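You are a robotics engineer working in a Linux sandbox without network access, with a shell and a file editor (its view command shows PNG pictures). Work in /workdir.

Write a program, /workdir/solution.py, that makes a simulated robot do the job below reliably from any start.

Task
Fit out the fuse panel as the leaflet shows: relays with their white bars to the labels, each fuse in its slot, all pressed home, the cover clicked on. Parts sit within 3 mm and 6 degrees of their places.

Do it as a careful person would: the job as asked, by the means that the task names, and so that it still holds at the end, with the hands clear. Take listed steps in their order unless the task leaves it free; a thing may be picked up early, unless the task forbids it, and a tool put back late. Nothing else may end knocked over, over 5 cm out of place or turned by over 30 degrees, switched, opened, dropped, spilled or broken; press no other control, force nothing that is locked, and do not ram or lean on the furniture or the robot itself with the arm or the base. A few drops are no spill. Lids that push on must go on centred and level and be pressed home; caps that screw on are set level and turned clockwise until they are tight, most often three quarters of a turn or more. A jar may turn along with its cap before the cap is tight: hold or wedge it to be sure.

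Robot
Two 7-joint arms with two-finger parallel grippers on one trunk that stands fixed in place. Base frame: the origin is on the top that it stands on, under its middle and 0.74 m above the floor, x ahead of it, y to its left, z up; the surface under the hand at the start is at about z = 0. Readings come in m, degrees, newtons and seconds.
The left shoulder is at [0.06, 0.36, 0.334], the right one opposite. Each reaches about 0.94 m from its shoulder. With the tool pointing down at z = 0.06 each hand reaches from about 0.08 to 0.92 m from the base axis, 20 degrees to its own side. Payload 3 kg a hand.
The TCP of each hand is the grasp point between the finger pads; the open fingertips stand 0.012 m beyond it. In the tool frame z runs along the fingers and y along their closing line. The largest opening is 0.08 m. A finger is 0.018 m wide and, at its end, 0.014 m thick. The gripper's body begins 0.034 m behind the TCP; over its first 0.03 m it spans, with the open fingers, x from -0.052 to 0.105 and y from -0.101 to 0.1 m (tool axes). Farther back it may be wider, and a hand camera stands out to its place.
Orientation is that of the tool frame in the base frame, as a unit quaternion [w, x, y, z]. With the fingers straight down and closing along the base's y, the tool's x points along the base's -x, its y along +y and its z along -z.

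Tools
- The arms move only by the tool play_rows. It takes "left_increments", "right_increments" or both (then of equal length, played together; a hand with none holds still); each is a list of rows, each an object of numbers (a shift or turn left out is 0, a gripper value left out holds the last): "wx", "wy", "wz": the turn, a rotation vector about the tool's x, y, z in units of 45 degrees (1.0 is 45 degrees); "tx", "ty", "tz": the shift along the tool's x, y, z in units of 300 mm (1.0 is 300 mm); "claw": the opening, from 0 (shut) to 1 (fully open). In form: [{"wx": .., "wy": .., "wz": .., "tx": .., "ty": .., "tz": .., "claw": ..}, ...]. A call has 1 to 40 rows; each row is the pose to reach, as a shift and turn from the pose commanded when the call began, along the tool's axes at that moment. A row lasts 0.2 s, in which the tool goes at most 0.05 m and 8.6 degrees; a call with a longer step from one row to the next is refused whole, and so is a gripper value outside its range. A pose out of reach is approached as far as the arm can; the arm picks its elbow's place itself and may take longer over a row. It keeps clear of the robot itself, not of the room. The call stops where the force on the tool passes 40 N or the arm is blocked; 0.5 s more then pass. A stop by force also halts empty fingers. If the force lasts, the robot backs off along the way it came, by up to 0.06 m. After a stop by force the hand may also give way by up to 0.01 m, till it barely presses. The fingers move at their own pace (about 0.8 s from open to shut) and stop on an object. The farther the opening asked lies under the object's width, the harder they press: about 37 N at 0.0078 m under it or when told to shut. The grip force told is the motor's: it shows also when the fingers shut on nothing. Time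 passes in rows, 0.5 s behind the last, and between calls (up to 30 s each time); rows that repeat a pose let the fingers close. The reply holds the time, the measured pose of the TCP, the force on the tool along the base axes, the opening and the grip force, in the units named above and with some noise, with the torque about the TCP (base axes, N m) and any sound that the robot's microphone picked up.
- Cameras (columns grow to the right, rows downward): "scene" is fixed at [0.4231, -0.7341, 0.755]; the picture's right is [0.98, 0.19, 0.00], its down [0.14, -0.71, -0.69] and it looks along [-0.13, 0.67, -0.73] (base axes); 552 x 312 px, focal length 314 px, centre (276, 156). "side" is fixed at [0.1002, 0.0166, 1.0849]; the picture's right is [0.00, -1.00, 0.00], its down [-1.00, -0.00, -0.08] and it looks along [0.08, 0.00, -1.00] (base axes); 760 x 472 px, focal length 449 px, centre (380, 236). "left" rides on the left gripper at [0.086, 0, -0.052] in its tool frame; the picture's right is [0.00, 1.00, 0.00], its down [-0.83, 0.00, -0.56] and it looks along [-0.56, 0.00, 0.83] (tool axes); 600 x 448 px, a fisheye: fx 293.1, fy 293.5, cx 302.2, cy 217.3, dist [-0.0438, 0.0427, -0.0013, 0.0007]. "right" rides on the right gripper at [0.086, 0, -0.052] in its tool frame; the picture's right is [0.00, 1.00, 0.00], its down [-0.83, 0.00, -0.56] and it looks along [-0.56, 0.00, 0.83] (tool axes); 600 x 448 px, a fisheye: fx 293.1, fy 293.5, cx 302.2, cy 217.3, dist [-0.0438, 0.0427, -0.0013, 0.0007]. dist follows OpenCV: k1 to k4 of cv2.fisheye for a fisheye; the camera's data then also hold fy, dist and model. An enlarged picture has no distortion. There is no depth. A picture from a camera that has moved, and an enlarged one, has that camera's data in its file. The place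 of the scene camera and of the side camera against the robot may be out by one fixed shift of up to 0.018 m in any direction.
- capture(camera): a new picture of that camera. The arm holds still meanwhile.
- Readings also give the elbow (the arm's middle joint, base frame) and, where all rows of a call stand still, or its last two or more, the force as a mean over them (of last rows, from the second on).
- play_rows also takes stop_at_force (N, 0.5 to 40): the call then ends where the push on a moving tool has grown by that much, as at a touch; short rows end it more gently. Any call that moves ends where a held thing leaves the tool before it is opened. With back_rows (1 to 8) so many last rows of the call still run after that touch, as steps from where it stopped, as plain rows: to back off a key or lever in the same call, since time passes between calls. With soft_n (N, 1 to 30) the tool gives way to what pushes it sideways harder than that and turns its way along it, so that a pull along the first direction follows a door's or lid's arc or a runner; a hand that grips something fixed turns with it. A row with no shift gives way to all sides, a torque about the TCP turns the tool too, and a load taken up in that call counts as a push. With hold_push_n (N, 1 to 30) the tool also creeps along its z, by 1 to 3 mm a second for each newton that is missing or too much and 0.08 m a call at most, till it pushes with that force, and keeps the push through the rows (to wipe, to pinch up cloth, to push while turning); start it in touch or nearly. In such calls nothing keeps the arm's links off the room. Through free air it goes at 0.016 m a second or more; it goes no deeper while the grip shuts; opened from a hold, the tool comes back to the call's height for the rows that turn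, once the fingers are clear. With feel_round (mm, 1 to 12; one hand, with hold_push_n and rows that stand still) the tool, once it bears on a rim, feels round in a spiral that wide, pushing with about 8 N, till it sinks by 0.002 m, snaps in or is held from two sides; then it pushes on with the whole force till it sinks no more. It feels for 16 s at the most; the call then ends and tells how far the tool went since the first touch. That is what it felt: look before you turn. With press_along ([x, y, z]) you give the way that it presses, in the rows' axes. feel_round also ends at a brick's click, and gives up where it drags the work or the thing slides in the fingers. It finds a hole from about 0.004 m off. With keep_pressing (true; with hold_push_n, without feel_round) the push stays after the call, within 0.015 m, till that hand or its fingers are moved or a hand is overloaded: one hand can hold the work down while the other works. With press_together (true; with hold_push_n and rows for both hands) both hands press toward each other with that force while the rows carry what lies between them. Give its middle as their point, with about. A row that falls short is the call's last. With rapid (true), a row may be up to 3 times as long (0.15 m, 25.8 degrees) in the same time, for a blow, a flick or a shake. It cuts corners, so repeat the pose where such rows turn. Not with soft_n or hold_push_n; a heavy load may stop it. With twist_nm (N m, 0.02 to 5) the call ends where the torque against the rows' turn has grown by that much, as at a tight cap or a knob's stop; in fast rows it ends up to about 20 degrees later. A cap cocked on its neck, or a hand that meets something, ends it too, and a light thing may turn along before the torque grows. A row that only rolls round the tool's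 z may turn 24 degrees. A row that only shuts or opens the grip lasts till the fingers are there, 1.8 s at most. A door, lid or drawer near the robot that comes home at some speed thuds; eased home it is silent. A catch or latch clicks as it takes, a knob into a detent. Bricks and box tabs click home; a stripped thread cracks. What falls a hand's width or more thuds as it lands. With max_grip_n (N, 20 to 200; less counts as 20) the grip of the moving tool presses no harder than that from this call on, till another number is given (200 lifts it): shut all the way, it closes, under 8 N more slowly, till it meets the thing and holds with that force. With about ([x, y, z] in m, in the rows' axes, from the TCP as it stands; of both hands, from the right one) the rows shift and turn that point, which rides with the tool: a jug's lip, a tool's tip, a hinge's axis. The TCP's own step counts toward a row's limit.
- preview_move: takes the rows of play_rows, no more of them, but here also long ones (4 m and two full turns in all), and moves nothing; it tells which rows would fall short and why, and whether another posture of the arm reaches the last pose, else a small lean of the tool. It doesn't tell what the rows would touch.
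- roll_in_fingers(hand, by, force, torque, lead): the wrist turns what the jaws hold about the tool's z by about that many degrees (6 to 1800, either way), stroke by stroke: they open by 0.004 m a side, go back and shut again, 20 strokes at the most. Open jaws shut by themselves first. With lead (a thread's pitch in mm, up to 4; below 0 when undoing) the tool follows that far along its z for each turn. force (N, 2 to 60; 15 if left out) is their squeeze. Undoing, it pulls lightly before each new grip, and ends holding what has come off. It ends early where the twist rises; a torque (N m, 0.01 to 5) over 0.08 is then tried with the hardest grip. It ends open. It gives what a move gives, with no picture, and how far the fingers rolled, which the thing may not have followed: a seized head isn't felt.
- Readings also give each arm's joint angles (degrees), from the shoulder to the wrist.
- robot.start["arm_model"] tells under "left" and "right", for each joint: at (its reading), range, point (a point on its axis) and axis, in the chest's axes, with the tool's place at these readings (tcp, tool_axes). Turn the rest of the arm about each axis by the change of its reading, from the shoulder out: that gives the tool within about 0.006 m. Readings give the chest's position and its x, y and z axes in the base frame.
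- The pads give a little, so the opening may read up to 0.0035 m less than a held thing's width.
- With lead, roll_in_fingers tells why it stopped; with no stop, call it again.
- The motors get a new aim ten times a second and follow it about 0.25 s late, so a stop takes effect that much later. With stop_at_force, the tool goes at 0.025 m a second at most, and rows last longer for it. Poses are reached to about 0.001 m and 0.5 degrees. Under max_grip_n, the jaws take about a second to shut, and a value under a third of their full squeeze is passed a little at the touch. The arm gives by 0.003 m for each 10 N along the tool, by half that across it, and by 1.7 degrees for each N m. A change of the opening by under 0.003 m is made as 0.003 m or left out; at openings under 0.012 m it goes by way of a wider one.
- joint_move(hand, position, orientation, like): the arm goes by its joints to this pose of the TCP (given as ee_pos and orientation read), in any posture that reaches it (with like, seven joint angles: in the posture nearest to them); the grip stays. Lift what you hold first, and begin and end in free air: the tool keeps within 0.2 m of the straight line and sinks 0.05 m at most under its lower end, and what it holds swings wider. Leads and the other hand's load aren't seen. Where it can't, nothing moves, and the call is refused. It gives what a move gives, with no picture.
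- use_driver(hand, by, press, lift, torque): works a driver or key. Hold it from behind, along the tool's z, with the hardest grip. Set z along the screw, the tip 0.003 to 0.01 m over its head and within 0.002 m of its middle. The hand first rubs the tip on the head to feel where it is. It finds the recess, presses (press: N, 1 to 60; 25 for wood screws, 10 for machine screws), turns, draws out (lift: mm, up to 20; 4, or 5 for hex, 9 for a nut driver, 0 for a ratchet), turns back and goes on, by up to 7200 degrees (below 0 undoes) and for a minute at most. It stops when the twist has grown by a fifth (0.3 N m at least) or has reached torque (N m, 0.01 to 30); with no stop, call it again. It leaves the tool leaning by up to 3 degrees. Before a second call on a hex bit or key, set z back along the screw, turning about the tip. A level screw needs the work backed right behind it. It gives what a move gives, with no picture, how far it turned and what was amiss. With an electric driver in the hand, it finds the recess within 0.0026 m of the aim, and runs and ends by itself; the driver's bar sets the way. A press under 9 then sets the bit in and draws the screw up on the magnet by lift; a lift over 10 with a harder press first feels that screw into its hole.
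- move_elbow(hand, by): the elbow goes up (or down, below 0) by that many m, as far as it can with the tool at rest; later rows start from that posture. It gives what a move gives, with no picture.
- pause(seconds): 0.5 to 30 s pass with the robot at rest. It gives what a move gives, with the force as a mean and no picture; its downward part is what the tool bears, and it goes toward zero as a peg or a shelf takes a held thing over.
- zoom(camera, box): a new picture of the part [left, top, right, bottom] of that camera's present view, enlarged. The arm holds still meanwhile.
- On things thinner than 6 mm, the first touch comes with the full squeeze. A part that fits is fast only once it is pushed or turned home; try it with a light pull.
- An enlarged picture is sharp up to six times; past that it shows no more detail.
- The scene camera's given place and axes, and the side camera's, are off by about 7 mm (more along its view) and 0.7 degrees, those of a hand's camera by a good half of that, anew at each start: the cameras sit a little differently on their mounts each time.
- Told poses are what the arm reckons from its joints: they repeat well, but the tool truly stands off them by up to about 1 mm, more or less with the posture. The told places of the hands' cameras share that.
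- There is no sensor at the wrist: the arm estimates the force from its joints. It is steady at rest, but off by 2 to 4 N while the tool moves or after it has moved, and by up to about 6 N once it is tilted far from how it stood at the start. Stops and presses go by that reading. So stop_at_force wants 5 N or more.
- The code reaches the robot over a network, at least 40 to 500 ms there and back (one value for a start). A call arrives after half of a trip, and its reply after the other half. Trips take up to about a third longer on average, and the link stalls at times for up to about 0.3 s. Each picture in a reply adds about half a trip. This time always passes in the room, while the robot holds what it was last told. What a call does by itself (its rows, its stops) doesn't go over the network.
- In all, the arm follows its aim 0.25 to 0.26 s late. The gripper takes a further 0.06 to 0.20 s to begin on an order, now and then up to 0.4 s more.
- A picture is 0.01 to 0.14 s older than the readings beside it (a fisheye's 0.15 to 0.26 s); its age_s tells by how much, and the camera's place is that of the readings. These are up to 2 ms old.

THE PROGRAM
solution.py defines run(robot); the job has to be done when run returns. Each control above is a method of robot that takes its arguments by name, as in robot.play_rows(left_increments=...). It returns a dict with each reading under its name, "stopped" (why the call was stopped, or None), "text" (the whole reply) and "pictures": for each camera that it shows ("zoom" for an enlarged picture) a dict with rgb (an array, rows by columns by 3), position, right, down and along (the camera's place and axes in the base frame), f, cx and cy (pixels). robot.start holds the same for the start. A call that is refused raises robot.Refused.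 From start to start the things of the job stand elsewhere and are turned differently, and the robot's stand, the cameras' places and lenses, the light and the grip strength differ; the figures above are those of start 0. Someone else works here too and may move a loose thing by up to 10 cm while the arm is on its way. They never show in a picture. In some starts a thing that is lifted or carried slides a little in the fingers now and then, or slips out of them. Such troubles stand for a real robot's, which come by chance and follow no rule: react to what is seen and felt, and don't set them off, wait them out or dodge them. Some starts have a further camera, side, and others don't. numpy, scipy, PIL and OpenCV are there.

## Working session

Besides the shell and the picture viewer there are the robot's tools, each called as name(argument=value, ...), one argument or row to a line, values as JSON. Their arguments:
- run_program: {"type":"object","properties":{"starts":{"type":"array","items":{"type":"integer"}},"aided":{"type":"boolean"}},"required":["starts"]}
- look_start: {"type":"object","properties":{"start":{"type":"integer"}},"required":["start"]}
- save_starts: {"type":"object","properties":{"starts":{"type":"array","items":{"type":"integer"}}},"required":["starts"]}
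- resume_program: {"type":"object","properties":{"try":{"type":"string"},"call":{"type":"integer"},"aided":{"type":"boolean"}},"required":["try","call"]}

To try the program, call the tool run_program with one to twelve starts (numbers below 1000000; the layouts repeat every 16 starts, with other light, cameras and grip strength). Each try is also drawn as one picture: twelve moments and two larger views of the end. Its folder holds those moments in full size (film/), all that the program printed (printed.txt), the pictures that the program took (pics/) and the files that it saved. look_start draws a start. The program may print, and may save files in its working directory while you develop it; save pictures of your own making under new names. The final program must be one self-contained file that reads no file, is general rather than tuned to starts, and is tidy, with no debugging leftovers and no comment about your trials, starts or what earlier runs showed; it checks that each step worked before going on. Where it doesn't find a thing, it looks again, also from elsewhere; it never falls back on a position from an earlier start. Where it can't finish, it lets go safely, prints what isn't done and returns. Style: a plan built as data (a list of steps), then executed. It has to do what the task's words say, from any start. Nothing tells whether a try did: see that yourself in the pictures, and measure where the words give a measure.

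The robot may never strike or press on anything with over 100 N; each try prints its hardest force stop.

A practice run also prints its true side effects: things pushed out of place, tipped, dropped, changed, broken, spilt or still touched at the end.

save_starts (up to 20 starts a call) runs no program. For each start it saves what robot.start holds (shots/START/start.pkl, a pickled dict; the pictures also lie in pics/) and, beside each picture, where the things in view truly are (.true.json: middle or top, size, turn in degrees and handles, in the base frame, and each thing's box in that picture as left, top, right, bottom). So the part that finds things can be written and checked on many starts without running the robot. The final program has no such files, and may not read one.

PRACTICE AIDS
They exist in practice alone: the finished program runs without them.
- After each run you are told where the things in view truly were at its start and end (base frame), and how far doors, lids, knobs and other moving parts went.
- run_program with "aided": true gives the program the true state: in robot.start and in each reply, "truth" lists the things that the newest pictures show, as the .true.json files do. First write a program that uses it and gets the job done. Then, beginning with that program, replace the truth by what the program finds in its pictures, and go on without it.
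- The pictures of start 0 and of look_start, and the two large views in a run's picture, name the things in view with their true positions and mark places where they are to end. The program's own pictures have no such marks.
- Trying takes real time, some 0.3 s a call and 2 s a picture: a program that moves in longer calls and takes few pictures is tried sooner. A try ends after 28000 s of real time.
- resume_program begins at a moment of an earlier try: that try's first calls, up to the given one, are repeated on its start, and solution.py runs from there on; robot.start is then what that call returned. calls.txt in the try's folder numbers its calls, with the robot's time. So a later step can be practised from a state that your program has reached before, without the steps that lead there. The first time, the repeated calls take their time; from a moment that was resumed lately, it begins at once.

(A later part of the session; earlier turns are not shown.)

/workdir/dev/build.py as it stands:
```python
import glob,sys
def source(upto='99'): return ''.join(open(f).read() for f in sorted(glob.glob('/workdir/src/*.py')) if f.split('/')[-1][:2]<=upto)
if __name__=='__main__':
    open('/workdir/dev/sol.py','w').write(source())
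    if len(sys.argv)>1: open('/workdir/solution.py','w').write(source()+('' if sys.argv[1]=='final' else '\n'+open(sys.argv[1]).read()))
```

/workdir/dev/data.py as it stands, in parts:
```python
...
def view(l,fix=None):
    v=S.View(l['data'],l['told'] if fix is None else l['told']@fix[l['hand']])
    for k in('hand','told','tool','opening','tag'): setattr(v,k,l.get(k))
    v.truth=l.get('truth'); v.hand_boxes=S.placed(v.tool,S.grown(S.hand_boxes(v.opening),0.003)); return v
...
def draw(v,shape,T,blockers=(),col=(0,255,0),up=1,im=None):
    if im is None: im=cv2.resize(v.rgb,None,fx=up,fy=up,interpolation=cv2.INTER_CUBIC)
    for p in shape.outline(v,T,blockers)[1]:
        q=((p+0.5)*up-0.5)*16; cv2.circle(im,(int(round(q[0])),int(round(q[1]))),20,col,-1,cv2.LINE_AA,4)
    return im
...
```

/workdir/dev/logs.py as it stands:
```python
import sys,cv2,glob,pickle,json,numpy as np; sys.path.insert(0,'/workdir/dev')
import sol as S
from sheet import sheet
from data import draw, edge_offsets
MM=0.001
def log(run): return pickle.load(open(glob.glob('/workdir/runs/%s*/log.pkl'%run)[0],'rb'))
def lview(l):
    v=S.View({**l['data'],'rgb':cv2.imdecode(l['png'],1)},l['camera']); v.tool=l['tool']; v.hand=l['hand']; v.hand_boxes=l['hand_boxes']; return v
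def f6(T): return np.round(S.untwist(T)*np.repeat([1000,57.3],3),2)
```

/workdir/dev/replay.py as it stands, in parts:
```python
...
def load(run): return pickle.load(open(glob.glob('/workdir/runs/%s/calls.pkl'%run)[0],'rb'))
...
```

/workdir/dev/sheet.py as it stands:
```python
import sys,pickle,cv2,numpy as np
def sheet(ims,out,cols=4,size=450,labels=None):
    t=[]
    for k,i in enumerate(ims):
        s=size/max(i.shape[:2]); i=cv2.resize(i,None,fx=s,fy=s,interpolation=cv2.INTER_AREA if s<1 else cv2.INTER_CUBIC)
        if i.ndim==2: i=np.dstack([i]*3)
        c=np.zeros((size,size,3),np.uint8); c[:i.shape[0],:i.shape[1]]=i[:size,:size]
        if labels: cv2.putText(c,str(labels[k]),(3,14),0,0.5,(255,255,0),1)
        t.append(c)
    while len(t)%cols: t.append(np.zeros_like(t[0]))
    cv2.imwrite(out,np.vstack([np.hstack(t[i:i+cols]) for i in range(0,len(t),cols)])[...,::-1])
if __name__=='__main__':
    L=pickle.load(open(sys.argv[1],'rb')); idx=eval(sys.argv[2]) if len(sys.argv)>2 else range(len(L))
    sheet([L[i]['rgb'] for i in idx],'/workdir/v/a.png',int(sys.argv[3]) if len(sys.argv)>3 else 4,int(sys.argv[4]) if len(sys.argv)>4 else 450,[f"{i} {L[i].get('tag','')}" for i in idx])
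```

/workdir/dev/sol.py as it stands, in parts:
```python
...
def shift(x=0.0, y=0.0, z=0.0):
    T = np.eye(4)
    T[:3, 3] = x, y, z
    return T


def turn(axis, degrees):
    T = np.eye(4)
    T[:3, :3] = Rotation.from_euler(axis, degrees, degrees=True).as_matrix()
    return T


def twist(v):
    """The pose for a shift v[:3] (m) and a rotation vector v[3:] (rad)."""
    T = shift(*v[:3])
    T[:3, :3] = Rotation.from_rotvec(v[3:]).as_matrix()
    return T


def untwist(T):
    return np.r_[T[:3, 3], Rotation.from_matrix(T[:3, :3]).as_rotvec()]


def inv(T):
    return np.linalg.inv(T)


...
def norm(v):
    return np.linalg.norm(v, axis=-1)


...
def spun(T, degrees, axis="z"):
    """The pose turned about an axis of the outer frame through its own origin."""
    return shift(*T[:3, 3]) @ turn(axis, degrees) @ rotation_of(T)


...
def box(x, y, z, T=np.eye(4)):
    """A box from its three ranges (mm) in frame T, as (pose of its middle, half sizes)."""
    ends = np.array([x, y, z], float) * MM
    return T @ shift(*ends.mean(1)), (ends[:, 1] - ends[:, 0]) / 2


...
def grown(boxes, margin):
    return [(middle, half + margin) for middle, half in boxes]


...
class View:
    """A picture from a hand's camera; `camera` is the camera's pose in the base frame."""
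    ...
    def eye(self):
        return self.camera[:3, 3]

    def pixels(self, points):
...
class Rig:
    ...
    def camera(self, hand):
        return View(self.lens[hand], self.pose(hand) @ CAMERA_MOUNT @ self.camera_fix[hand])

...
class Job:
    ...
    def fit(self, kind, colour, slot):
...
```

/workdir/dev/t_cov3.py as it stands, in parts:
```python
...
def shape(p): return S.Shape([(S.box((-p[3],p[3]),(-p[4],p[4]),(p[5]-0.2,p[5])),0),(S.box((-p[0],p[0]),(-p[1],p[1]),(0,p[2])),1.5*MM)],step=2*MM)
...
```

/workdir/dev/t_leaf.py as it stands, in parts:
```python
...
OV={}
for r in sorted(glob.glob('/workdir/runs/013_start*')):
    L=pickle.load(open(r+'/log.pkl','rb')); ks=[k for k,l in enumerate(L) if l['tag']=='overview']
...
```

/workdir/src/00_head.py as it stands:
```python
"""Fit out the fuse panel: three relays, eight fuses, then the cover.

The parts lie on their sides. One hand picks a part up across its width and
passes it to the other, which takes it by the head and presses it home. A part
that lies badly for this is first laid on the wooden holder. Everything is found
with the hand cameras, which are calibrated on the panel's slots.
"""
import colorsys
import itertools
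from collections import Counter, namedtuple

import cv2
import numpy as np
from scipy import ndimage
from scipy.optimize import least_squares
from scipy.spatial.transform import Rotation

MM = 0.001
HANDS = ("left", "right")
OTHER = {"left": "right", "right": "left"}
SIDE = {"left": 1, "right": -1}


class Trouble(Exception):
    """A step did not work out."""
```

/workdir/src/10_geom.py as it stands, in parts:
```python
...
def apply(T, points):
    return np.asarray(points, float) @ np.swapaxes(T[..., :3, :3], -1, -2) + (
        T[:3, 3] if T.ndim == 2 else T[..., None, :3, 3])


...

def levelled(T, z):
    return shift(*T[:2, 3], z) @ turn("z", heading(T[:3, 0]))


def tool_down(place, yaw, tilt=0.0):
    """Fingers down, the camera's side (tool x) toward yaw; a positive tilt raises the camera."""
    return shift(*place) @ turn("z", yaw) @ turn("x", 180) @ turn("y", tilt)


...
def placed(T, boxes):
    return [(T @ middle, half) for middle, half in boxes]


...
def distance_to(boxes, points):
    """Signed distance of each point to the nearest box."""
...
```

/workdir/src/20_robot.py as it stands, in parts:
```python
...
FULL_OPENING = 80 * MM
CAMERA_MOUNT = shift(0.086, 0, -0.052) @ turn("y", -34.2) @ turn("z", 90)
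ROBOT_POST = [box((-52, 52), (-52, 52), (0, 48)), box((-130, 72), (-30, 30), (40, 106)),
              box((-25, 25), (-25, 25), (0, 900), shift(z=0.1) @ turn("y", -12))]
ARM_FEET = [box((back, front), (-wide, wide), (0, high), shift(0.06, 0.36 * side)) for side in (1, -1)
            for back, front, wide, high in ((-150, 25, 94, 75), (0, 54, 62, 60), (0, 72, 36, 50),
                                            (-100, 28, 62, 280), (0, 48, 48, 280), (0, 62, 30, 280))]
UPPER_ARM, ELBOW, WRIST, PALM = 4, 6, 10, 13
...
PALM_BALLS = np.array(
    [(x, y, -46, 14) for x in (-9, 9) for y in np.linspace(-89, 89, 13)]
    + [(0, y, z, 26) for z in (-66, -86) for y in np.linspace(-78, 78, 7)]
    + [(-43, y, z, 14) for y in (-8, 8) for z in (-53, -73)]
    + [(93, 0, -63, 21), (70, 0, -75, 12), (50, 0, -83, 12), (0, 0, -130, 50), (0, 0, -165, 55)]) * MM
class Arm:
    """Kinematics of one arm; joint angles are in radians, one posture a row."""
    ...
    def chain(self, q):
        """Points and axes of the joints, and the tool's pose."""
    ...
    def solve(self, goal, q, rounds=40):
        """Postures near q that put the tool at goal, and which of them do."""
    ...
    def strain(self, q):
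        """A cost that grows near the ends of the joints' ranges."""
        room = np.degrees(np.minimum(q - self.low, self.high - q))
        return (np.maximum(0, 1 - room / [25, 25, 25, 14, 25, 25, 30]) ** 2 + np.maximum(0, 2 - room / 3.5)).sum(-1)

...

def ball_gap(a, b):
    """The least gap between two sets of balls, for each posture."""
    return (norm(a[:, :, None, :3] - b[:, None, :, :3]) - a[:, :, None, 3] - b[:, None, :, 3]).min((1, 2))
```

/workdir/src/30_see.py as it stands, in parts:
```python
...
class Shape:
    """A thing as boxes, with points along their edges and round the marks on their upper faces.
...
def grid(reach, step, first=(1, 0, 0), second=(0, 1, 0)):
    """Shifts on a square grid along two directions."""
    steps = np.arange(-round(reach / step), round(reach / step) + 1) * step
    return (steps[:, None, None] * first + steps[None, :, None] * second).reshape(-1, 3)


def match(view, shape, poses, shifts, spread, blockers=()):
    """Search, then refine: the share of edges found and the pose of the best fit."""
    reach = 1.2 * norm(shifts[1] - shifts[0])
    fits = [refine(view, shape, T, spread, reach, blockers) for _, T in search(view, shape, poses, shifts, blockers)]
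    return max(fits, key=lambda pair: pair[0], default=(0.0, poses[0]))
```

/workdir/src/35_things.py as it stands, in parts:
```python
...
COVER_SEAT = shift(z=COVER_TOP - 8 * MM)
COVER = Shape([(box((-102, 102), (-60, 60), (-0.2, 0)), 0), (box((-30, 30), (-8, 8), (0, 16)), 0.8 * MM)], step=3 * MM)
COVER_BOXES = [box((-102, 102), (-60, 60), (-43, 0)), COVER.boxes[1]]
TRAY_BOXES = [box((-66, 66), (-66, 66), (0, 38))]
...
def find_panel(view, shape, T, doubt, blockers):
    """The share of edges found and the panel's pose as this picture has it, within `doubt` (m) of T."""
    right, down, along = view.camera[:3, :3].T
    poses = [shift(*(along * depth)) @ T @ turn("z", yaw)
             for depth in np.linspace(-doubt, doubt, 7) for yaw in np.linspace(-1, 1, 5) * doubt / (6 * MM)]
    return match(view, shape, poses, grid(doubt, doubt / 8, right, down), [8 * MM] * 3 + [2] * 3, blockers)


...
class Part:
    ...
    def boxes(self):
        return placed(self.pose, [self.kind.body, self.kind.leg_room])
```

```bash
cd /workdir && cp -r src src_013 && python3 - <<'E'
import re
def sub(f,a,b,n=1):
    s=open('src/'+f).read(); assert s.count(a)>=1,(f,a); open('src/'+f,'w').write(s.replace(a,b) if n==0 else s.replace(a,b,n))
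sub('30_see.py','''    return max(fits, key=lambda pair: pair[0], default=(0.0, poses[0]))
''','''    return best_of(fits + [(0.0, poses[0])])


def match_aloft(view, shape, poses, doubt, blockers, angle=2):
    """Match a thing that may be off by `doubt` (m) in any direction, also toward the camera."""
    right, down, _ = view.camera[:3, :3].T
    ray = poses[0][:3, 3] - view.eye
    poses = [shift(*ray / norm(ray) * depth) @ T for T in poses for depth in np.linspace(-doubt, doubt, 7)]
    return match(view, shape, poses, grid(doubt, doubt / 8, right, down), [8 * MM] * 3 + [angle] * 3, blockers)
''')
sub('30_see.py','''def match(view''','''def best_of(fits):
    return max(fits, key=lambda fit: fit[0])


def match(view''')
sub('35_things.py','''    right, down, along = view.camera[:3, :3].T
    poses = [shift(*(along * depth)) @ T @ turn("z", yaw)
             for depth in np.linspace(-doubt, doubt, 7) for yaw in np.linspace(-1, 1, 5) * doubt / (6 * MM)]
    return match(view, shape, poses, grid(doubt, doubt / 8, right, down), [8 * MM] * 3 + [2] * 3, blockers)
''','''    poses = [T @ turn("z", yaw) for yaw in np.linspace(-1, 1, 5) * doubt / (6 * MM)]
    return match_aloft(view, shape, poses, doubt, blockers)
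''')
sub('35_things.py','''COVER = Shape([(box((-102, 102), (-60, 60), (-0.2, 0)), 0), (box((-30, 30), (-8, 8), (0, 16)), 0.8 * MM)], step=3 * MM)
COVER_BOXES = [box((-102, 102), (-60, 60), (-43, 0)), COVER.boxes[1]]''','''HANDLE = box((-32, 32), (-9, 9), (0, 15.5))
COVER = Shape([(box((-101.8, 101.8), (-59.8, 59.8), (-2.95, -2.75)), 0), (HANDLE, 1.5 * MM)], step=3 * MM)
COVER_BOXES = [box((-102, 102), (-60, 60), (-43, 0)), HANDLE]''')
E
python3 dev/build.py && cd dev && cat > t_hand.py <<'E'
from logs import *
import re,time
def prior(l):
    d=np.array([float(x) for x in re.findall(r'\[([^\]]*)\]',l['info'])[-1].split()])/np.repeat([1000,57.3],3); return l['pose']@S.inv(S.twist(d))
def in_hand(v,K,held):
    tool,bl=v.tool,S.grown(v.hand_boxes,0.5*MM); fits=[]
    def fine(held,rolls): return S.match_aloft(v,K.shape,[tool@S.spun(held,p,'y')@r for p in(-6,-3,0,3,6) for r in rolls],4*MM,bl)
    rolls=[S.turn('z',a) for a in((0,90,180,270) if K is S.RELAY and abs(held[2,2])<0.7 else (0,))]
    fits=[fine(held,rolls[:1])]
    if fits[0][0]<0.8:
        s,T=S.match_aloft(v,K.shape,[tool@S.spun(held,p,'y')@r for p in range(-50,51,5) for r in rolls],12*MM,bl)
        fits.append(fine(S.inv(tool)@T,rolls))
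    return [f[0] for f in fits],S.best_of(fits)[1]
out=[]
for r in sorted(glob.glob('/workdir/runs/013_start*'))[int(sys.argv[1])::2]:
    L=pickle.load(open(r+'/log.pkl','rb'))
    for k,l in enumerate(L):
        if l['tag']=='in_hand' and not(L[k-1]['tag']=='in_hand' and len(L[k-1]['png'])==len(l['png'])):
            v=lview(l); K=S.FUSE if l['kind']=='fuse' else S.RELAY; P=prior(l); held=S.inv(v.tool)@P; t0=time.time()
            s,T=in_hand(v,K,held); h=S.inv(v.tool)@T
            out.append((r[-2:],k,l['kind'],'side' if abs(held[2,2])<0.7 else 'head',float(l['info'][1:].split(',')[0]),s,(h-held)[:3,3]*1000,np.degrees(S.untwist(h@S.inv(held))[3:]),h[1,3]*1000,time.time()-t0,T))
pickle.dump(out,open('/tmp/hand%s.pkl'%sys.argv[1],'wb'))
E
export OMP_NUM_THREADS=1; (timeout 560 python3 t_hand.py 0 & timeout 560 python3 t_hand.py 1; wait); python3 - <<'E'
import pickle,numpy as np
o=pickle.load(open('/tmp/hand0.pkl','rb'))+pickle.load(open('/tmp/hand1.pkl','rb'))
for k in('fuse','relay'):
  for w in('side','head'):
    x=[a for a in o if a[2]==k and a[3]==w]; print(k,w,len(x),'old',np.percentile([a[4] for a in x],[0,10,50]).round(2),'new',np.percentile([max(a[5]) for a in x],[0,10,50]).round(2),'y',np.percentile([a[8] for a in x],[0,10,50,90,100]).round(1),'t',np.mean([a[9] for a in x]).round(2))
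for a in o:
    if max(a[5])<0.72 or np.abs(a[6]).max()>3 or np.abs(a[7]).max()>4: print(*a[:5],np.round(a[5],2),a[6].round(1),a[7].round(0))
E
```

```text
fuse side 67 old [0.43 0.59 0.78] new [0.73 0.8  0.88] y [-6.8 -1.3  0.   0.9  1.2] t 0.41
fuse head 60 old [0.63 0.72 0.85] new [0.66 0.83 0.91] y [-1.2 -0.7 -0.2  0.8  1.3] t 0.33
relay side 42 old [0.41 0.46 0.75] new [0.75 0.81 0.84] y [-1.3 -1.   0.1  1.   1.5] t 0.85
relay head 44 old [0.53 0.68 0.8 ] new [0.71 0.78 0.84] y [-0.9 -0.8 -0.1  0.8  0.9] t 0.53
33 46 relay head 0.7214 [0.74 0.82] [ 1.2 -0.6  4.4] [ 0.  5. -0.]
33 169 fuse side 0.4253 [0.44 0.79] [ 2.1 -1.2  7.2] [1. 5. 1.]
33 172 fuse head 0.8447 [0.81] [-1.2 -0.6  3.2] [-0.  0. -0.]
33 192 fuse side 0.8091 [0.87] [ 3.2 -0.6  2.4] [ 0.  3. -0.]
33 198 fuse side 0.5383 [0.62 0.76] [  2.   -0.8 -11.3] [ -1. -21.  -1.]
33 242 fuse side 0.7484 [0.81] [ 3.6 -0.7  0.9] [1. 3. 1.]
35 42 relay head 0.6173 [0.72 0.7 ] [ 1.5 -0.5  2.1] [ 0.  3. -0.]
35 52 relay head 0.8343 [0.86] [0.  0.5 1.5] [-0. -4.  0.]
35 81 relay head 0.7703 [0.82] [0.7 0.3 3.3] [ 0. -1. -1.]
35 97 fuse head 0.8442 [0.83] [-0.7 -0.4  3.1] [-1. -2. -0.]
35 114 fuse side 0.6878 [0.83] [-0.7  1.1  4.2] [-0.  3.  0.]
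40 44 relay side 0.5017 [0.66 0.83] [ 7.3 -0.9 -3.4] [-0.  2. -0.]
40 47 relay head 0.709 [0.71 0.71] [-1.5 -0.8  1.6] [0. 3. 0.]
44 62 fuse side 0.7526 [0.76 0.84] [-1.9 -0.   6.3] [ 0.  5. -0.]
44 71 fuse head 0.8315 [0.83] [-0.7  0.6  0.8] [0. 4. 0.]
44 73 fuse head 0.632 [0.63 0.66] [-0.4  0.2 -1.9] [-0. -4.  0.]
44 95 fuse side 0.8732 [0.73 0.89] [-1.4 -0.1  4.9] [0. 4. 0.]
47 82 fuse side 0.6466 [0.78 0.76] [ 3.6 -0.8 -1.9] [1. 3. 1.]
47 93 fuse head 0.6267 [0.63 0.66] [-0.2 -0.1 -5.1] [ 0. -6.  1.]
34 84 relay side 0.5862 [0.7  0.87] [ 1.6 -1.1  1.7] [-1.  5.  0.]
42 142 relay head 0.7795 [0.79 0.83] [-0.5 -0.3  1. ] [0. 4. 0.]
45 72 relay head 0.7036 [0.72 0.8 ] [-2.9 -0.5  3.3] [ 0. -0.  0.]
45 79 relay side 0.4733 [0.57 0.9 ] [-0.7  0.6  0. ] [-90.  -0.   0.]
45 81 relay side 0.4553 [0.58 0.89] [0.1 0.5 0.2] [-90.  -0.   0.]
48 87 fuse head 0.6929 [0.69 0.7 ] [ 0.1 -0.1 -4.9] [ 0. -6.  0.]
```

```bash
cd /workdir/dev && cat > t_h2.py <<'E'
from logs import *
o=pickle.load(open('/tmp/hand0.pkl','rb'))+pickle.load(open('/tmp/hand1.pkl','rb'))
sel=[a for a in o if (a[0],a[1]) in(('44',73),('47',93),('48',87),('33',172),('35',42),('33',46),('40',47)) or a[8]<-3]
ims=[];lab=[]
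for a in sel:
    l=log('013_start'+a[0])[a[1]]; K=S.FUSE if a[2]=='fuse' else S.RELAY; v=lview(l)
    ims.append(draw(v,K.shape,a[10],l['blockers'])); lab.append('%s %s %.2f'%(a[0],a[1],max(a[5]))); print(a[:2],f6(S.inv(v.tool)@a[10])[:3])
sheet(ims,'/workdir/v/a.png',4,490,lab)
E
python3 t_h2.py; grep -A9 "#93 in_hand" ../runs/013_start47/log.txt | cut -c1-130;  grep -A9 "#87 in_hand" ../runs/013_start48/log.txt | cut -c1-130
```

```text
('33', 46) [ 1.19 -0.61 16.58]
('33', 172) [-1.2  -0.59 13.8 ]
('35', 42) [ 1.53 -0.49 12.87]
('40', 47) [-1.53 -0.8  11.64]
('40', 97) [ 1.38 -5.6   9.31]
('44', 73) [-1.2   0.62 12.82]
('44', 114) [-9.18 -6.8  11.27]
('47', 93) [-1.12  1.15 11.37]
('48', 87) [ 0.37 -0.16 10.06]
 775.7 c433 #93 in_hand (0.6267, [-0.34 -1.89 3.75 -2.54 0.11 -0.02])
 775.7 c433 #94 in_hand (0.6267, [-0.34 -1.89 3.75 -2.54 0.11 -0.02])
 780.8 c437 #95 in_slot (0.9522, [0.02 -0.27 4.13 0.26 0.04 0.04])
 788.1 c441   play_rows heard: snap
 788.1 c441 push ([-5.30 5.20 23.90], 0.0013, 1, None)
 790.7 c443 step fit the yellow fuse
 790.7 c443 restage (the yellow fuse, left, 0.7705, 0.6845)
 794.8 c446 #96 hover (0.8215, [-0.45 -0.05 -0.90 0.20 -0.05 -0.03])
 800.4 c449 picked (left, 0.0283, 0.02901)
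 813.0 c456 #97 identify (((0.88, fuse)), (0.346, 0.08, 0.023), yellow)
 647.0 c362 #87 in_hand (0.6929, [-0.21 -1.70 3.60 -2.20 0.01 -0.01])
 647.0 c362 #88 in_hand (0.6929, [-0.21 -1.70 3.60 -2.20 0.01 -0.01])
 651.3 c366 #89 in_slot (0.8716, [0.70 0.19 5.46 0.04 -0.17 -0.08])
 658.3 c370   play_rows heard: snap
 658.3 c370   play_rows stopped in row 12 (left hand): the force on the tool passed its limit at 40 N (the readings are from after
 658.3 c370 push ([-0.60 -0.60 0.80], 0.001, 1, stopped in row 12 (left hand): the force on the tool passed its limit at 40 N (the
 660.6 c372 step fit the orange fuse
 660.6 c372 direct (the orange fuse, right, 0.2142, 0.02695)
 671.6 c378 #90 hover (0.8664, [-1.49 0.13 -1.10 -0.43 -0.12 -0.02])
 677.5 c381 picked (right, 0.0282, 0.029)
```

View /workdir/v/a.png

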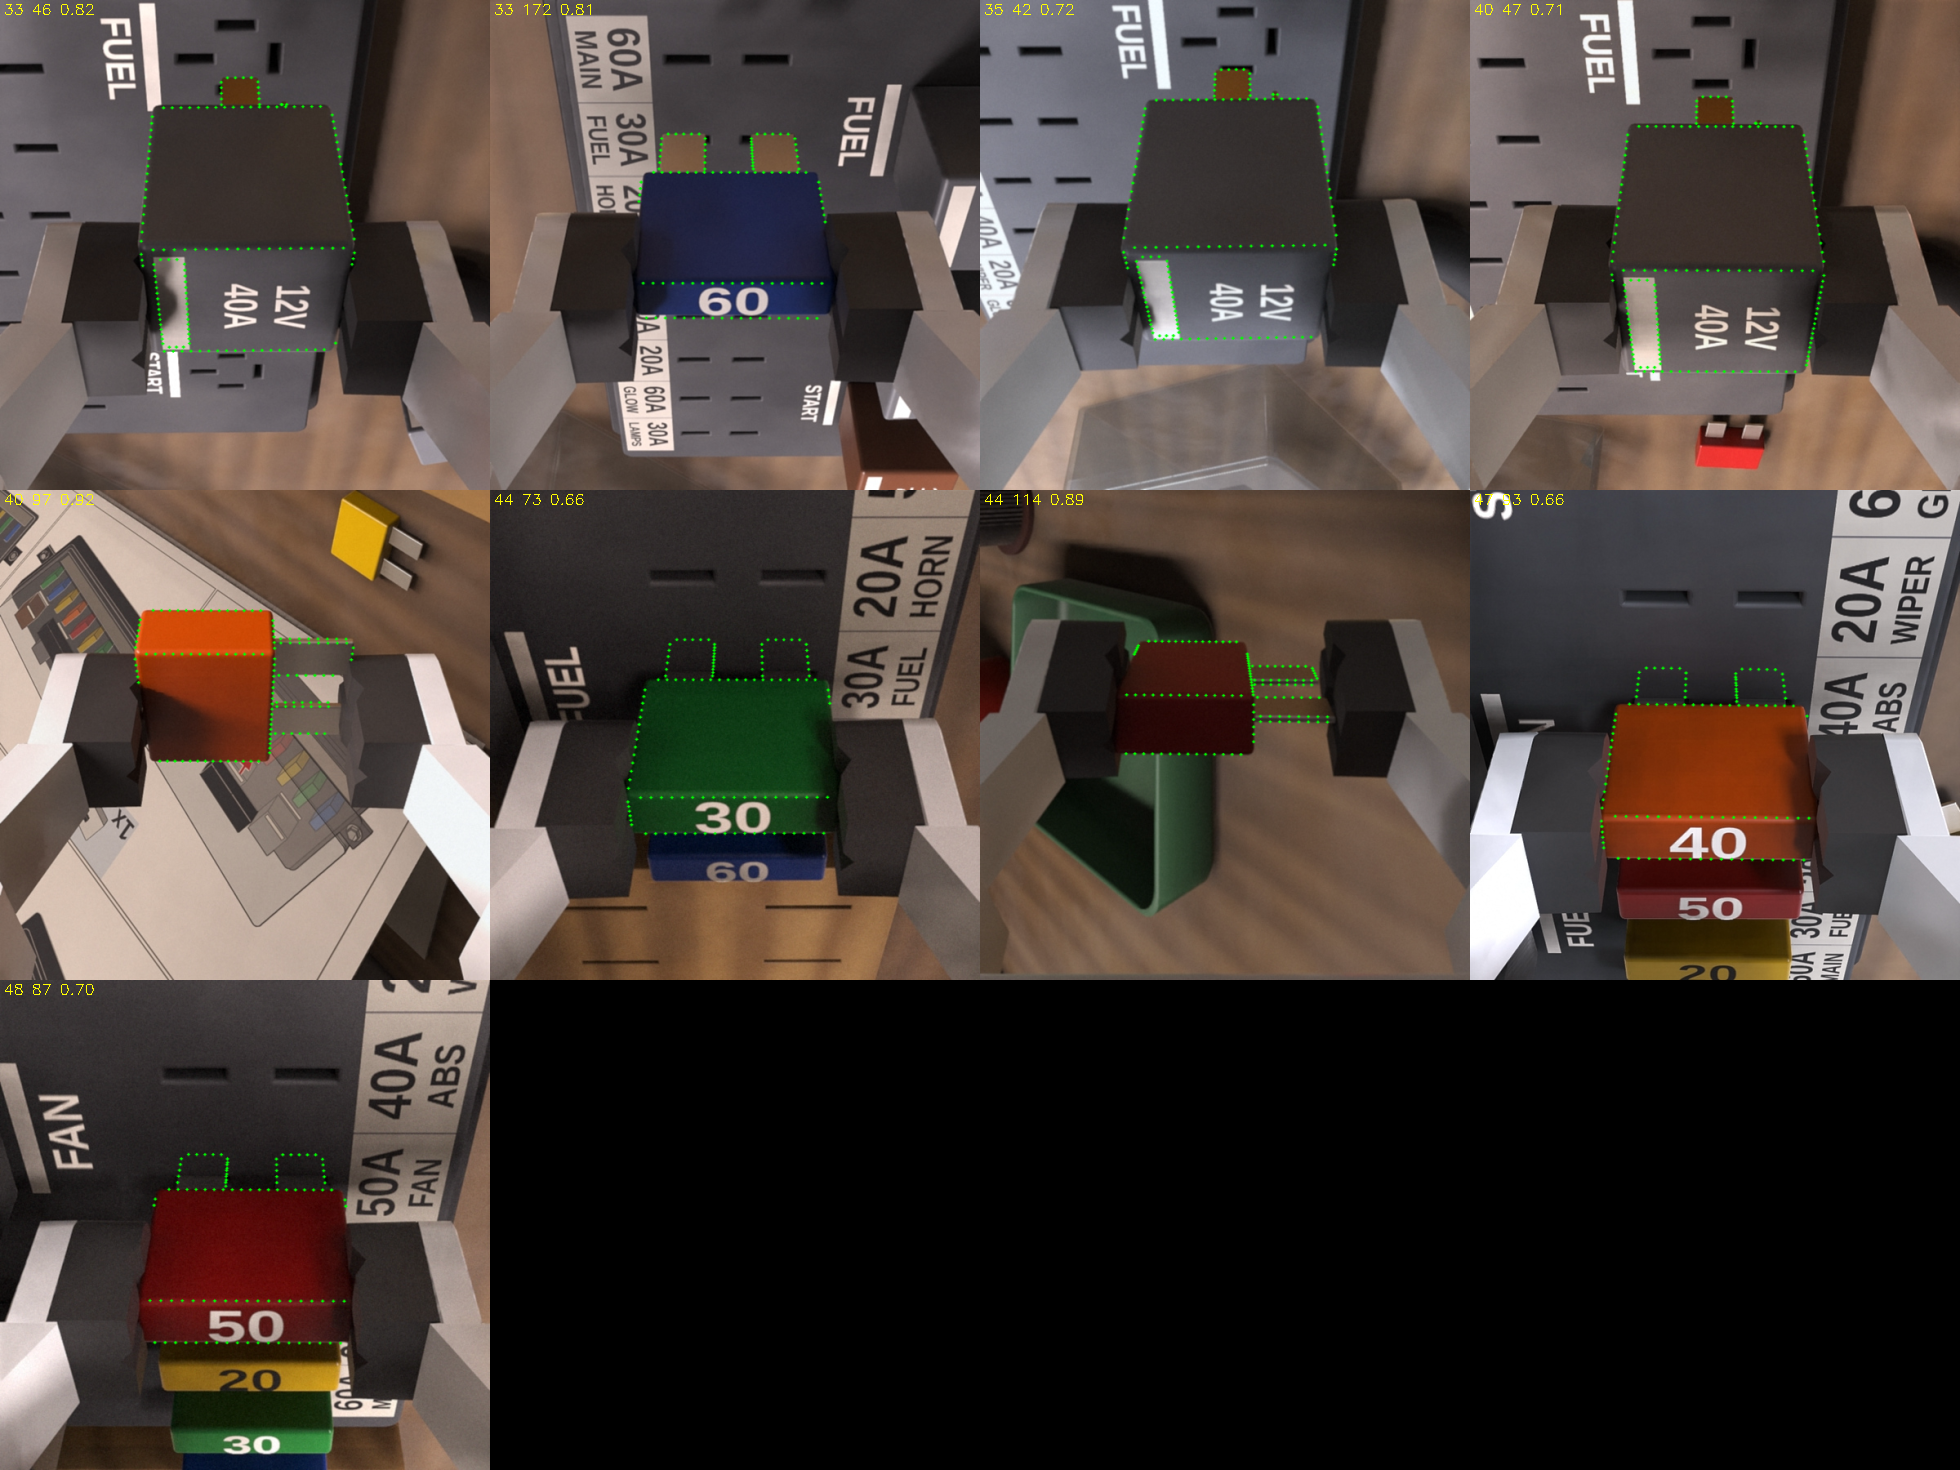

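```bash
cd /workdir && cat > src/40_rig.py <<'E'
# ---------------------------------------------------------------- moving and looking

PARKED = np.radians([30, -63, -56, 117, -50, 103, -49])
ROOM_WANTED = np.array([0.025, 0.02, 0.04])
CRAMPED = 0.035


class Rig:
    """The robot with what it was last told and read, and ways for its arms round the obstacles."""

    def __init__(self, robot, obstacles):
        self.robot, self.obstacles = robot, obstacles
        self.read = dict(robot.start)
        chest = np.array(self.read["chest position"])
        self.arm = {h: Arm(robot.start["arm_model"][h], chest) for h in HANDS}
        self.lens = {h: robot.start["pictures"][h] for h in HANDS}
        self.aim = {h: self.pose(h) for h in HANDS}
        self.camera_fix = {h: np.eye(4) for h in HANDS}
        self.load = {h: np.zeros((0, 4)) for h in HANDS}
        self.unreached = {h: [] for h in HANDS}
        self.snaps = 0
        self.random = np.random.default_rng(1)

    def call(self, name, **arguments):
        try:
            reply = getattr(self.robot, name)(**arguments)
        except self.robot.Refused as refusal:
            raise Refusal(f"{name} was refused: {refusal}") from None
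        self.read.update(reply)
        self.snaps += any(sound in reply["text"] for sound in ("snap", "click"))
        return reply

    def pose(self, hand):
        T = shift(*self.read[hand + "_ee_pos"])
        T[:3, :3] = Rotation.from_quat(np.roll(self.read[hand + "_orientation"], -1)).as_matrix()
        return T

    def joints(self, hand):
        return np.radians(self.read[hand + "_joint angles"])

    def opening(self, hand):
        return self.read[hand + "_opening"]

    def force(self, hand):
        return np.array(self.read[hand + "_ft_force"])

    # ---- straight moves

    def rows(self, hand, goal, step, opening=None, hold=0):
        way = untwist(inv(self.aim[hand]) @ goal)
        count = int(max(1, np.ceil(norm(way[:3]) / step), np.ceil(np.degrees(norm(way[3:])) / 7)))
        count = min(count, 40 - hold)
        units = way / ([0.3] * 3 + [np.pi / 4] * 3)
        claw = {} if opening is None else {"claw": float(opening / FULL_OPENING)}
        return [{**dict(zip(("tx", "ty", "tz", "wx", "wy", "wz"), (units * min(1, k / count)).tolist())), **claw}
                for k in range(1, count + hold + 1)]

    def slide(self, hand, goal, step=0.03, opening=None, hold=0, **options):
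        """Move the tool along a straight line."""
        start = self.aim[hand]
        reply = self.call("play_rows", **{hand + "_increments": self.rows(hand, goal, step, opening, hold)},
                          **options)
        self.aim[hand] = goal.copy()
        if reply["stopped"] and "on the row's line" in reply["text"]:
            way = untwist(inv(start) @ goal)
            done = untwist(inv(start) @ self.pose(hand))[:3] @ way[:3] / max(way[:3] @ way[:3], 1e-12)
            self.aim[hand] = start @ twist(way * np.clip(done, 0, 1))
        elif reply["stopped"] or "short" in reply["text"]:
            self.aim[hand] = self.pose(hand)
        return reply

    def preview(self, hand, goal):
        return self.call("preview_move", **{hand + "_increments": self.rows(hand, goal, 1)[-1:]})["text"]

    def grip(self, hand, opening):
        self.slide(hand, self.aim[hand], opening=opening)
        return self.opening(hand)

    # ---- postures

    def balls(self, hand, q):
        """Balls round the arm, the hand and its load, for each posture."""
        links, T = self.arm[hand].balls(q)
        reach = self.opening(hand) / 2 + 0.012
        tips = [(0, side * reach, z, 0.017) for side in (-1, 1) for z in (0.002, -0.022)]
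        own = np.vstack([PALM_BALLS, tips, self.load[hand]])
        radii = np.broadcast_to(own[:, 3:], (len(q), len(own), 1))
        return np.concatenate([links, np.concatenate([apply(T, own[:, :3]), radii], 2)], 1)

    def room_from_body(self, hand, balls):
        """How far the arm keeps from the robot's body and from itself; the robot shuns its feet most."""
        arm = balls[:, ELBOW:balls.shape[1] - len(self.load[hand])]
        shoulder = self.balls(OTHER[hand], self.joints(OTHER[hand])[None])[:, :UPPER_ARM]
        return np.min([box_gap(ARM_FEET, arm) - 0.02, box_gap(ROBOT_POST, arm), ball_gap(arm, shoulder),
                       ball_gap(balls[:, :UPPER_ARM + 1], arm[:, WRIST - ELBOW:])], 0)

    def rooms(self, hand, q):
        """For each posture, the room from the table and the things, from the body and from the other arm."""
        balls = self.balls(hand, q)
        moving = balls[:, ELBOW:]
        things = np.minimum(box_gap(self.obstacles(), moving), (moving[..., 2] - moving[..., 3]).min(1))
        other = self.balls(OTHER[hand], self.joints(OTHER[hand])[None])[:, UPPER_ARM:]
        return np.c_[things, self.room_from_body(hand, balls), ball_gap(moving, other)]

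    def postures(self, hand, poses):
        """Postures for the first pose from which the tool can go on through the others.

        Gives (cost, postures along the poses), the cheapest first.
        """
        arm, now = self.arm[hand], self.joints(hand)
        q, good = arm.solve(poses[-1], np.vstack([now, arm.seeds]))
        path = [q[good]]
        for pose in poses[-2::-1]:
            if not len(path[0]):
                return []
            q, good = arm.solve(pose, path[0], 25)
            good &= np.abs(q - path[0]).max(1) < 1.2
            path = [p[good] for p in [q] + path]
        if not len(path[0]):
            return []
        cost, things, body = 0.15 * np.abs(path[0] - now).max(1), np.inf, np.inf
        for q in path:
            balls = self.balls(hand, q)
            things = np.minimum(things, box_gap(self.obstacles(), balls[:, ELBOW:PALM]))
            body = np.minimum(body, self.room_from_body(hand, balls))
            low = np.maximum(0, 0.5 - balls[:, ELBOW, 2]) * 4 + np.maximum(0, 0.2 - balls[:, WRIST, 2]) * 10
            cost = cost + (arm.strain(q) + low) / len(path)
        cost += np.maximum(0, 1 - things / 0.04) ** 2 + 2 * np.maximum(0, 1 - body / CRAMPED) ** 2
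        return [(cost[k], np.array([q[k] for q in path])) for k in np.argsort(cost)
                if things[k] > 0.003 and body[k] > -0.02]

    def effort(self, hand, poses):
        """The cost of the best posture for these poses; infinite where the hand can't get to the first."""
        options = self.postures(hand, poses)
        if not options or self.rooms(hand, options[0][1][:1])[0, 0] < 0.005:
            return np.inf
        return options[0][0] + 3 * sum(alike(poses[-1], T, 0.015, 10) for T in self.unreached[hand])

    # ---- moves by the joints

    def route(self, hand, goal):
        """Postures that lead to the goal posture: a tree grows from either end until they meet."""
        arm, ends = self.arm[hand], np.array([self.joints(hand), goal])
        rooms, places = self.rooms(hand, ends), arm.chain(ends)[2][:, :3, 3]

        def free(a, b):
            share = np.linspace(0, 1, int(np.abs(b - a).max() / 0.07) + 4)
            q = a + np.outer(share, b - a)
            tcp = arm.chain(q)[2][:, :3, 3]
            if (norm(tcp - tcp[0] - np.outer(share, tcp[-1] - tcp[0])).max() > 0.15
                    or tcp[:, 2].min() < min(tcp[0, 2], tcp[-1, 2]) - 0.035):
                return False
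            near_the_ends = (rooms + 0.1 * norm(tcp[:, None] - places)[..., None]).min(1)
            return (self.rooms(hand, q) >= np.minimum(ROOM_WANTED, near_the_ends) - 0.003).all()

        def shortened(path):
            if len(path) < 2:
                return []
            k = next(k for k in range(len(path) - 1, 0, -1) if k == 1 or free(path[0], path[k]))
            return [path[k]] + shortened(path[k:])

        if free(*ends):
            return [goal]
        trees = [[ends[0]]], [[ends[1]]]
        for k in range(900):
            target = self.random.normal(ends[0] + self.random.uniform() * (ends[1] - ends[0]), 0.15 + k / 900)
            branch = min(trees[k % 2], key=lambda path: norm(path[-1] - target))
            way = np.clip(target, arm.low + 0.12, arm.high - 0.12) - branch[-1]
            q = branch[-1] + way * min(1, self.random.uniform(0.2, 1.6) / norm(way))
            if free(branch[-1], q):
                trees[k % 2].append(branch + [q])
                other = min(trees[1 - k % 2], key=lambda path: norm(path[-1] - q))
                if free(q, other[-1]):
                    path = branch + [q] + other[::-1]
                    return shortened(path[::-1] if k % 2 else path)
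        return None

    def joint_move(self, hand, q, T=None, halvings=3):
        """Go to a posture, in halves if the whole move is refused; gives the reason of a stop."""
        T = self.arm[hand].chain(q[None])[2][0] if T is None else T
        quaternion = np.roll(Rotation.from_matrix(T[:3, :3]).as_quat(), 1)
        try:
            stopped = self.call("joint_move", hand=hand, position=T[:3, 3].tolist(),
                                orientation=quaternion.tolist(), like=np.degrees(q).tolist())["stopped"]
        except Refusal:
            if not halvings or halvings == 3 and "no clear posture" in self.preview(hand, T):
                raise
            return (self.joint_move(hand, (self.joints(hand) + q) / 2, None, halvings - 1)
                    or self.joint_move(hand, q, T, halvings - 1))
        self.aim[hand] = self.pose(hand) if stopped else T.copy()
        return stopped

    def go(self, hand, goal, T=None):
        """Go round the obstacles to a posture; tells whether it got there. From a knock it draws back."""
        way = self.route(hand, goal)
        for k, q in enumerate(way or []):
            before = self.joints(hand)
            try:
                stopped = self.joint_move(hand, q, T if k == len(way) - 1 else None)
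            except Refusal:
                return False
            if stopped and "left the tool" in stopped:
                raise Trouble(f"the {hand} hand lost its load")
            if stopped:
                self.unreached[hand].append(self.arm[hand].chain(goal[None])[2][0])
                self.joint_move(hand, before)
                return False
        return way is not None

    def park(self, hand):
        """Take the arm out to its side; tells whether it is there."""
        place = self.arm[hand].chain(PARKED[None])[2][0, :3, 3]
        return norm(self.pose(hand)[:3, 3] - place) < 0.03 or any(self.go(hand, PARKED) for _ in range(3))

    def travel(self, hand, poses, make_room=True):
        """Go to the first of the poses, in a posture from which the tool can slide on to the last."""
        paths = []
        for _, path in self.postures(hand, poses):
            if all(np.abs(path[0] - other[0]).max() > 0.35 for other in paths):
                paths.append(path)
        for attempt, path in enumerate(paths[:1] + paths[:4]):
            rooms = self.rooms(hand, np.vstack([np.linspace(self.joints(hand), path[0], 8)[2:], path]))
            if make_room and (attempt or rooms[:, 2].min() < 0.07):
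                self.park(OTHER[hand])
            cramped = len(poses) > 1 and (rooms[6:, 1].min() < CRAMPED or self.arm[hand].strain(path).max() > 0.3)
            if self.go(hand, path[0], poses[0]) and not (cramped and "short" in self.preview(hand, poses[-1])):
                return
        self.unreached[hand].append(poses[-1])
        raise Trouble(f"no way for the {hand} arm")

    # ---- the hands' cameras

    def hand_boxes(self):
        return [b for h in HANDS for b in placed(self.pose(h), hand_boxes(self.opening(h)))]

    def camera(self, hand):
        return View(self.lens[hand], self.pose(hand) @ CAMERA_MOUNT @ self.camera_fix[hand])

    def look(self, hand, target=None, radius=None):
        """A picture from the hand's camera: all of it, or enlarged round a ball."""
        if target is None:
            data = self.call("capture", camera=hand)["pictures"][hand]
        else:
            whole = self.camera(hand)
            reach = whole.data["f"] * radius / norm(target - whole.eye)
            size = np.array(whole.rgb.shape[1::-1])
            middle = np.clip(whole.pixels(target), 10, size - 10)
            edges = np.r_[np.maximum(middle - reach, 0), np.minimum(middle + reach, size)]
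            data = self.call("zoom", camera=hand, box=np.round(edges).astype(int).tolist())["pictures"]["zoom"]
        told = shift(*data["position"])
        told[:3, :3] = Rotation.from_matrix(np.array([data["right"], data["down"], data["along"]]).T).as_matrix()
        view = View(data, told @ self.camera_fix[hand])
        view.hand, view.told, view.tool, view.hand_boxes = hand, told, self.pose(hand), self.hand_boxes()
        return view


def looking_at(target, yaw, tilt, distance):
    """The tool's pose that has the target in the middle of the picture."""
    camera = tool_down((0, 0, 0), yaw, tilt) @ CAMERA_MOUNT
    return tool_down(target - camera[:3, 2] * distance - camera[:3, 3], yaw, tilt)


E
python3 - <<'E'
def sub(f,a,b):
    s=open('/workdir/src/'+f).read(); assert s.count(a)==1,(f,a,s.count(a)); open('/workdir/src/'+f,'w').write(s.replace(a,b))
sub('00_head.py','''    """A step did not work out."""
''','''    """A step did not work out."""


class Refusal(Trouble):
    """The robot would not carry out a call."""
''')
sub('10_geom.py','''def levelled(T, z):''','''def tipped(T, angles):
    """The pose tipped by each of these angles toward every side."""
    return [spun(spun(spun(T, -yaw), angle, "x"), yaw) for angle in angles for yaw in range(0, 360, 45)]


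def alike(a, b, distance, degrees):
    way = untwist(inv(a) @ b)
    return norm(way[:3]) < distance and np.degrees(norm(way[3:])) < degrees


def levelled(T, z):''')
sub('20_robot.py','''def ball_gap(a, b):''','''def box_gap(boxes, balls):
    """The least gap between the boxes and a set of balls, for each posture."""
    return (distance_to(boxes, balls[..., :3]) - balls[..., 3]).min(1)


def ball_gap(a, b):''')
E
python3 - <<'E'
import pickle
C,SN=pickle.load(open('/workdir/runs/013_start44/calls.pkl','rb'))
print(C[364][2][-500:])
print(SN[-1]['read']['stopped'],[ (k,s['read']['stopped']) for k,s in enumerate(SN) if s['read'].get('stopped')][:3])
E
```

```text
0.001, -0.383, 0.924, 0.002]
right_ft_force: [0.2, -1.1, 0.2]
right_moment: [0.05, -0.19, 0.09]
right_opening: 0.0423
right_grip_force: 0.1
right_joint angles: [2.5, -47.8, -32.7, 149.9, -24.3, 74.6, -59.1]
right_elbow: [-0.1258, -0.4129, 0.5979]
chest position: [-0.0, -0.0001, 0.3341]
chest axes: [[1.0, -0.0001, 0.0], [0.0001, 1.0, 0.0], [0.0, 0.0, 1.0]]
heard: thud
stops so far: 1, the hardest at 40 N
stopped (left hand): the held thing left the tool; the commanded pose is now the measured one
None [(12, 'stopped (left hand): the held thing left the tool; the commanded pose is now the measured one'), (13, 'stopped (left hand): the held thing left the tool; the commanded pose is now the measured one'), (19, 'stopped (left hand): the held thing left the tool; the commanded pose is now the measured one')]
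```

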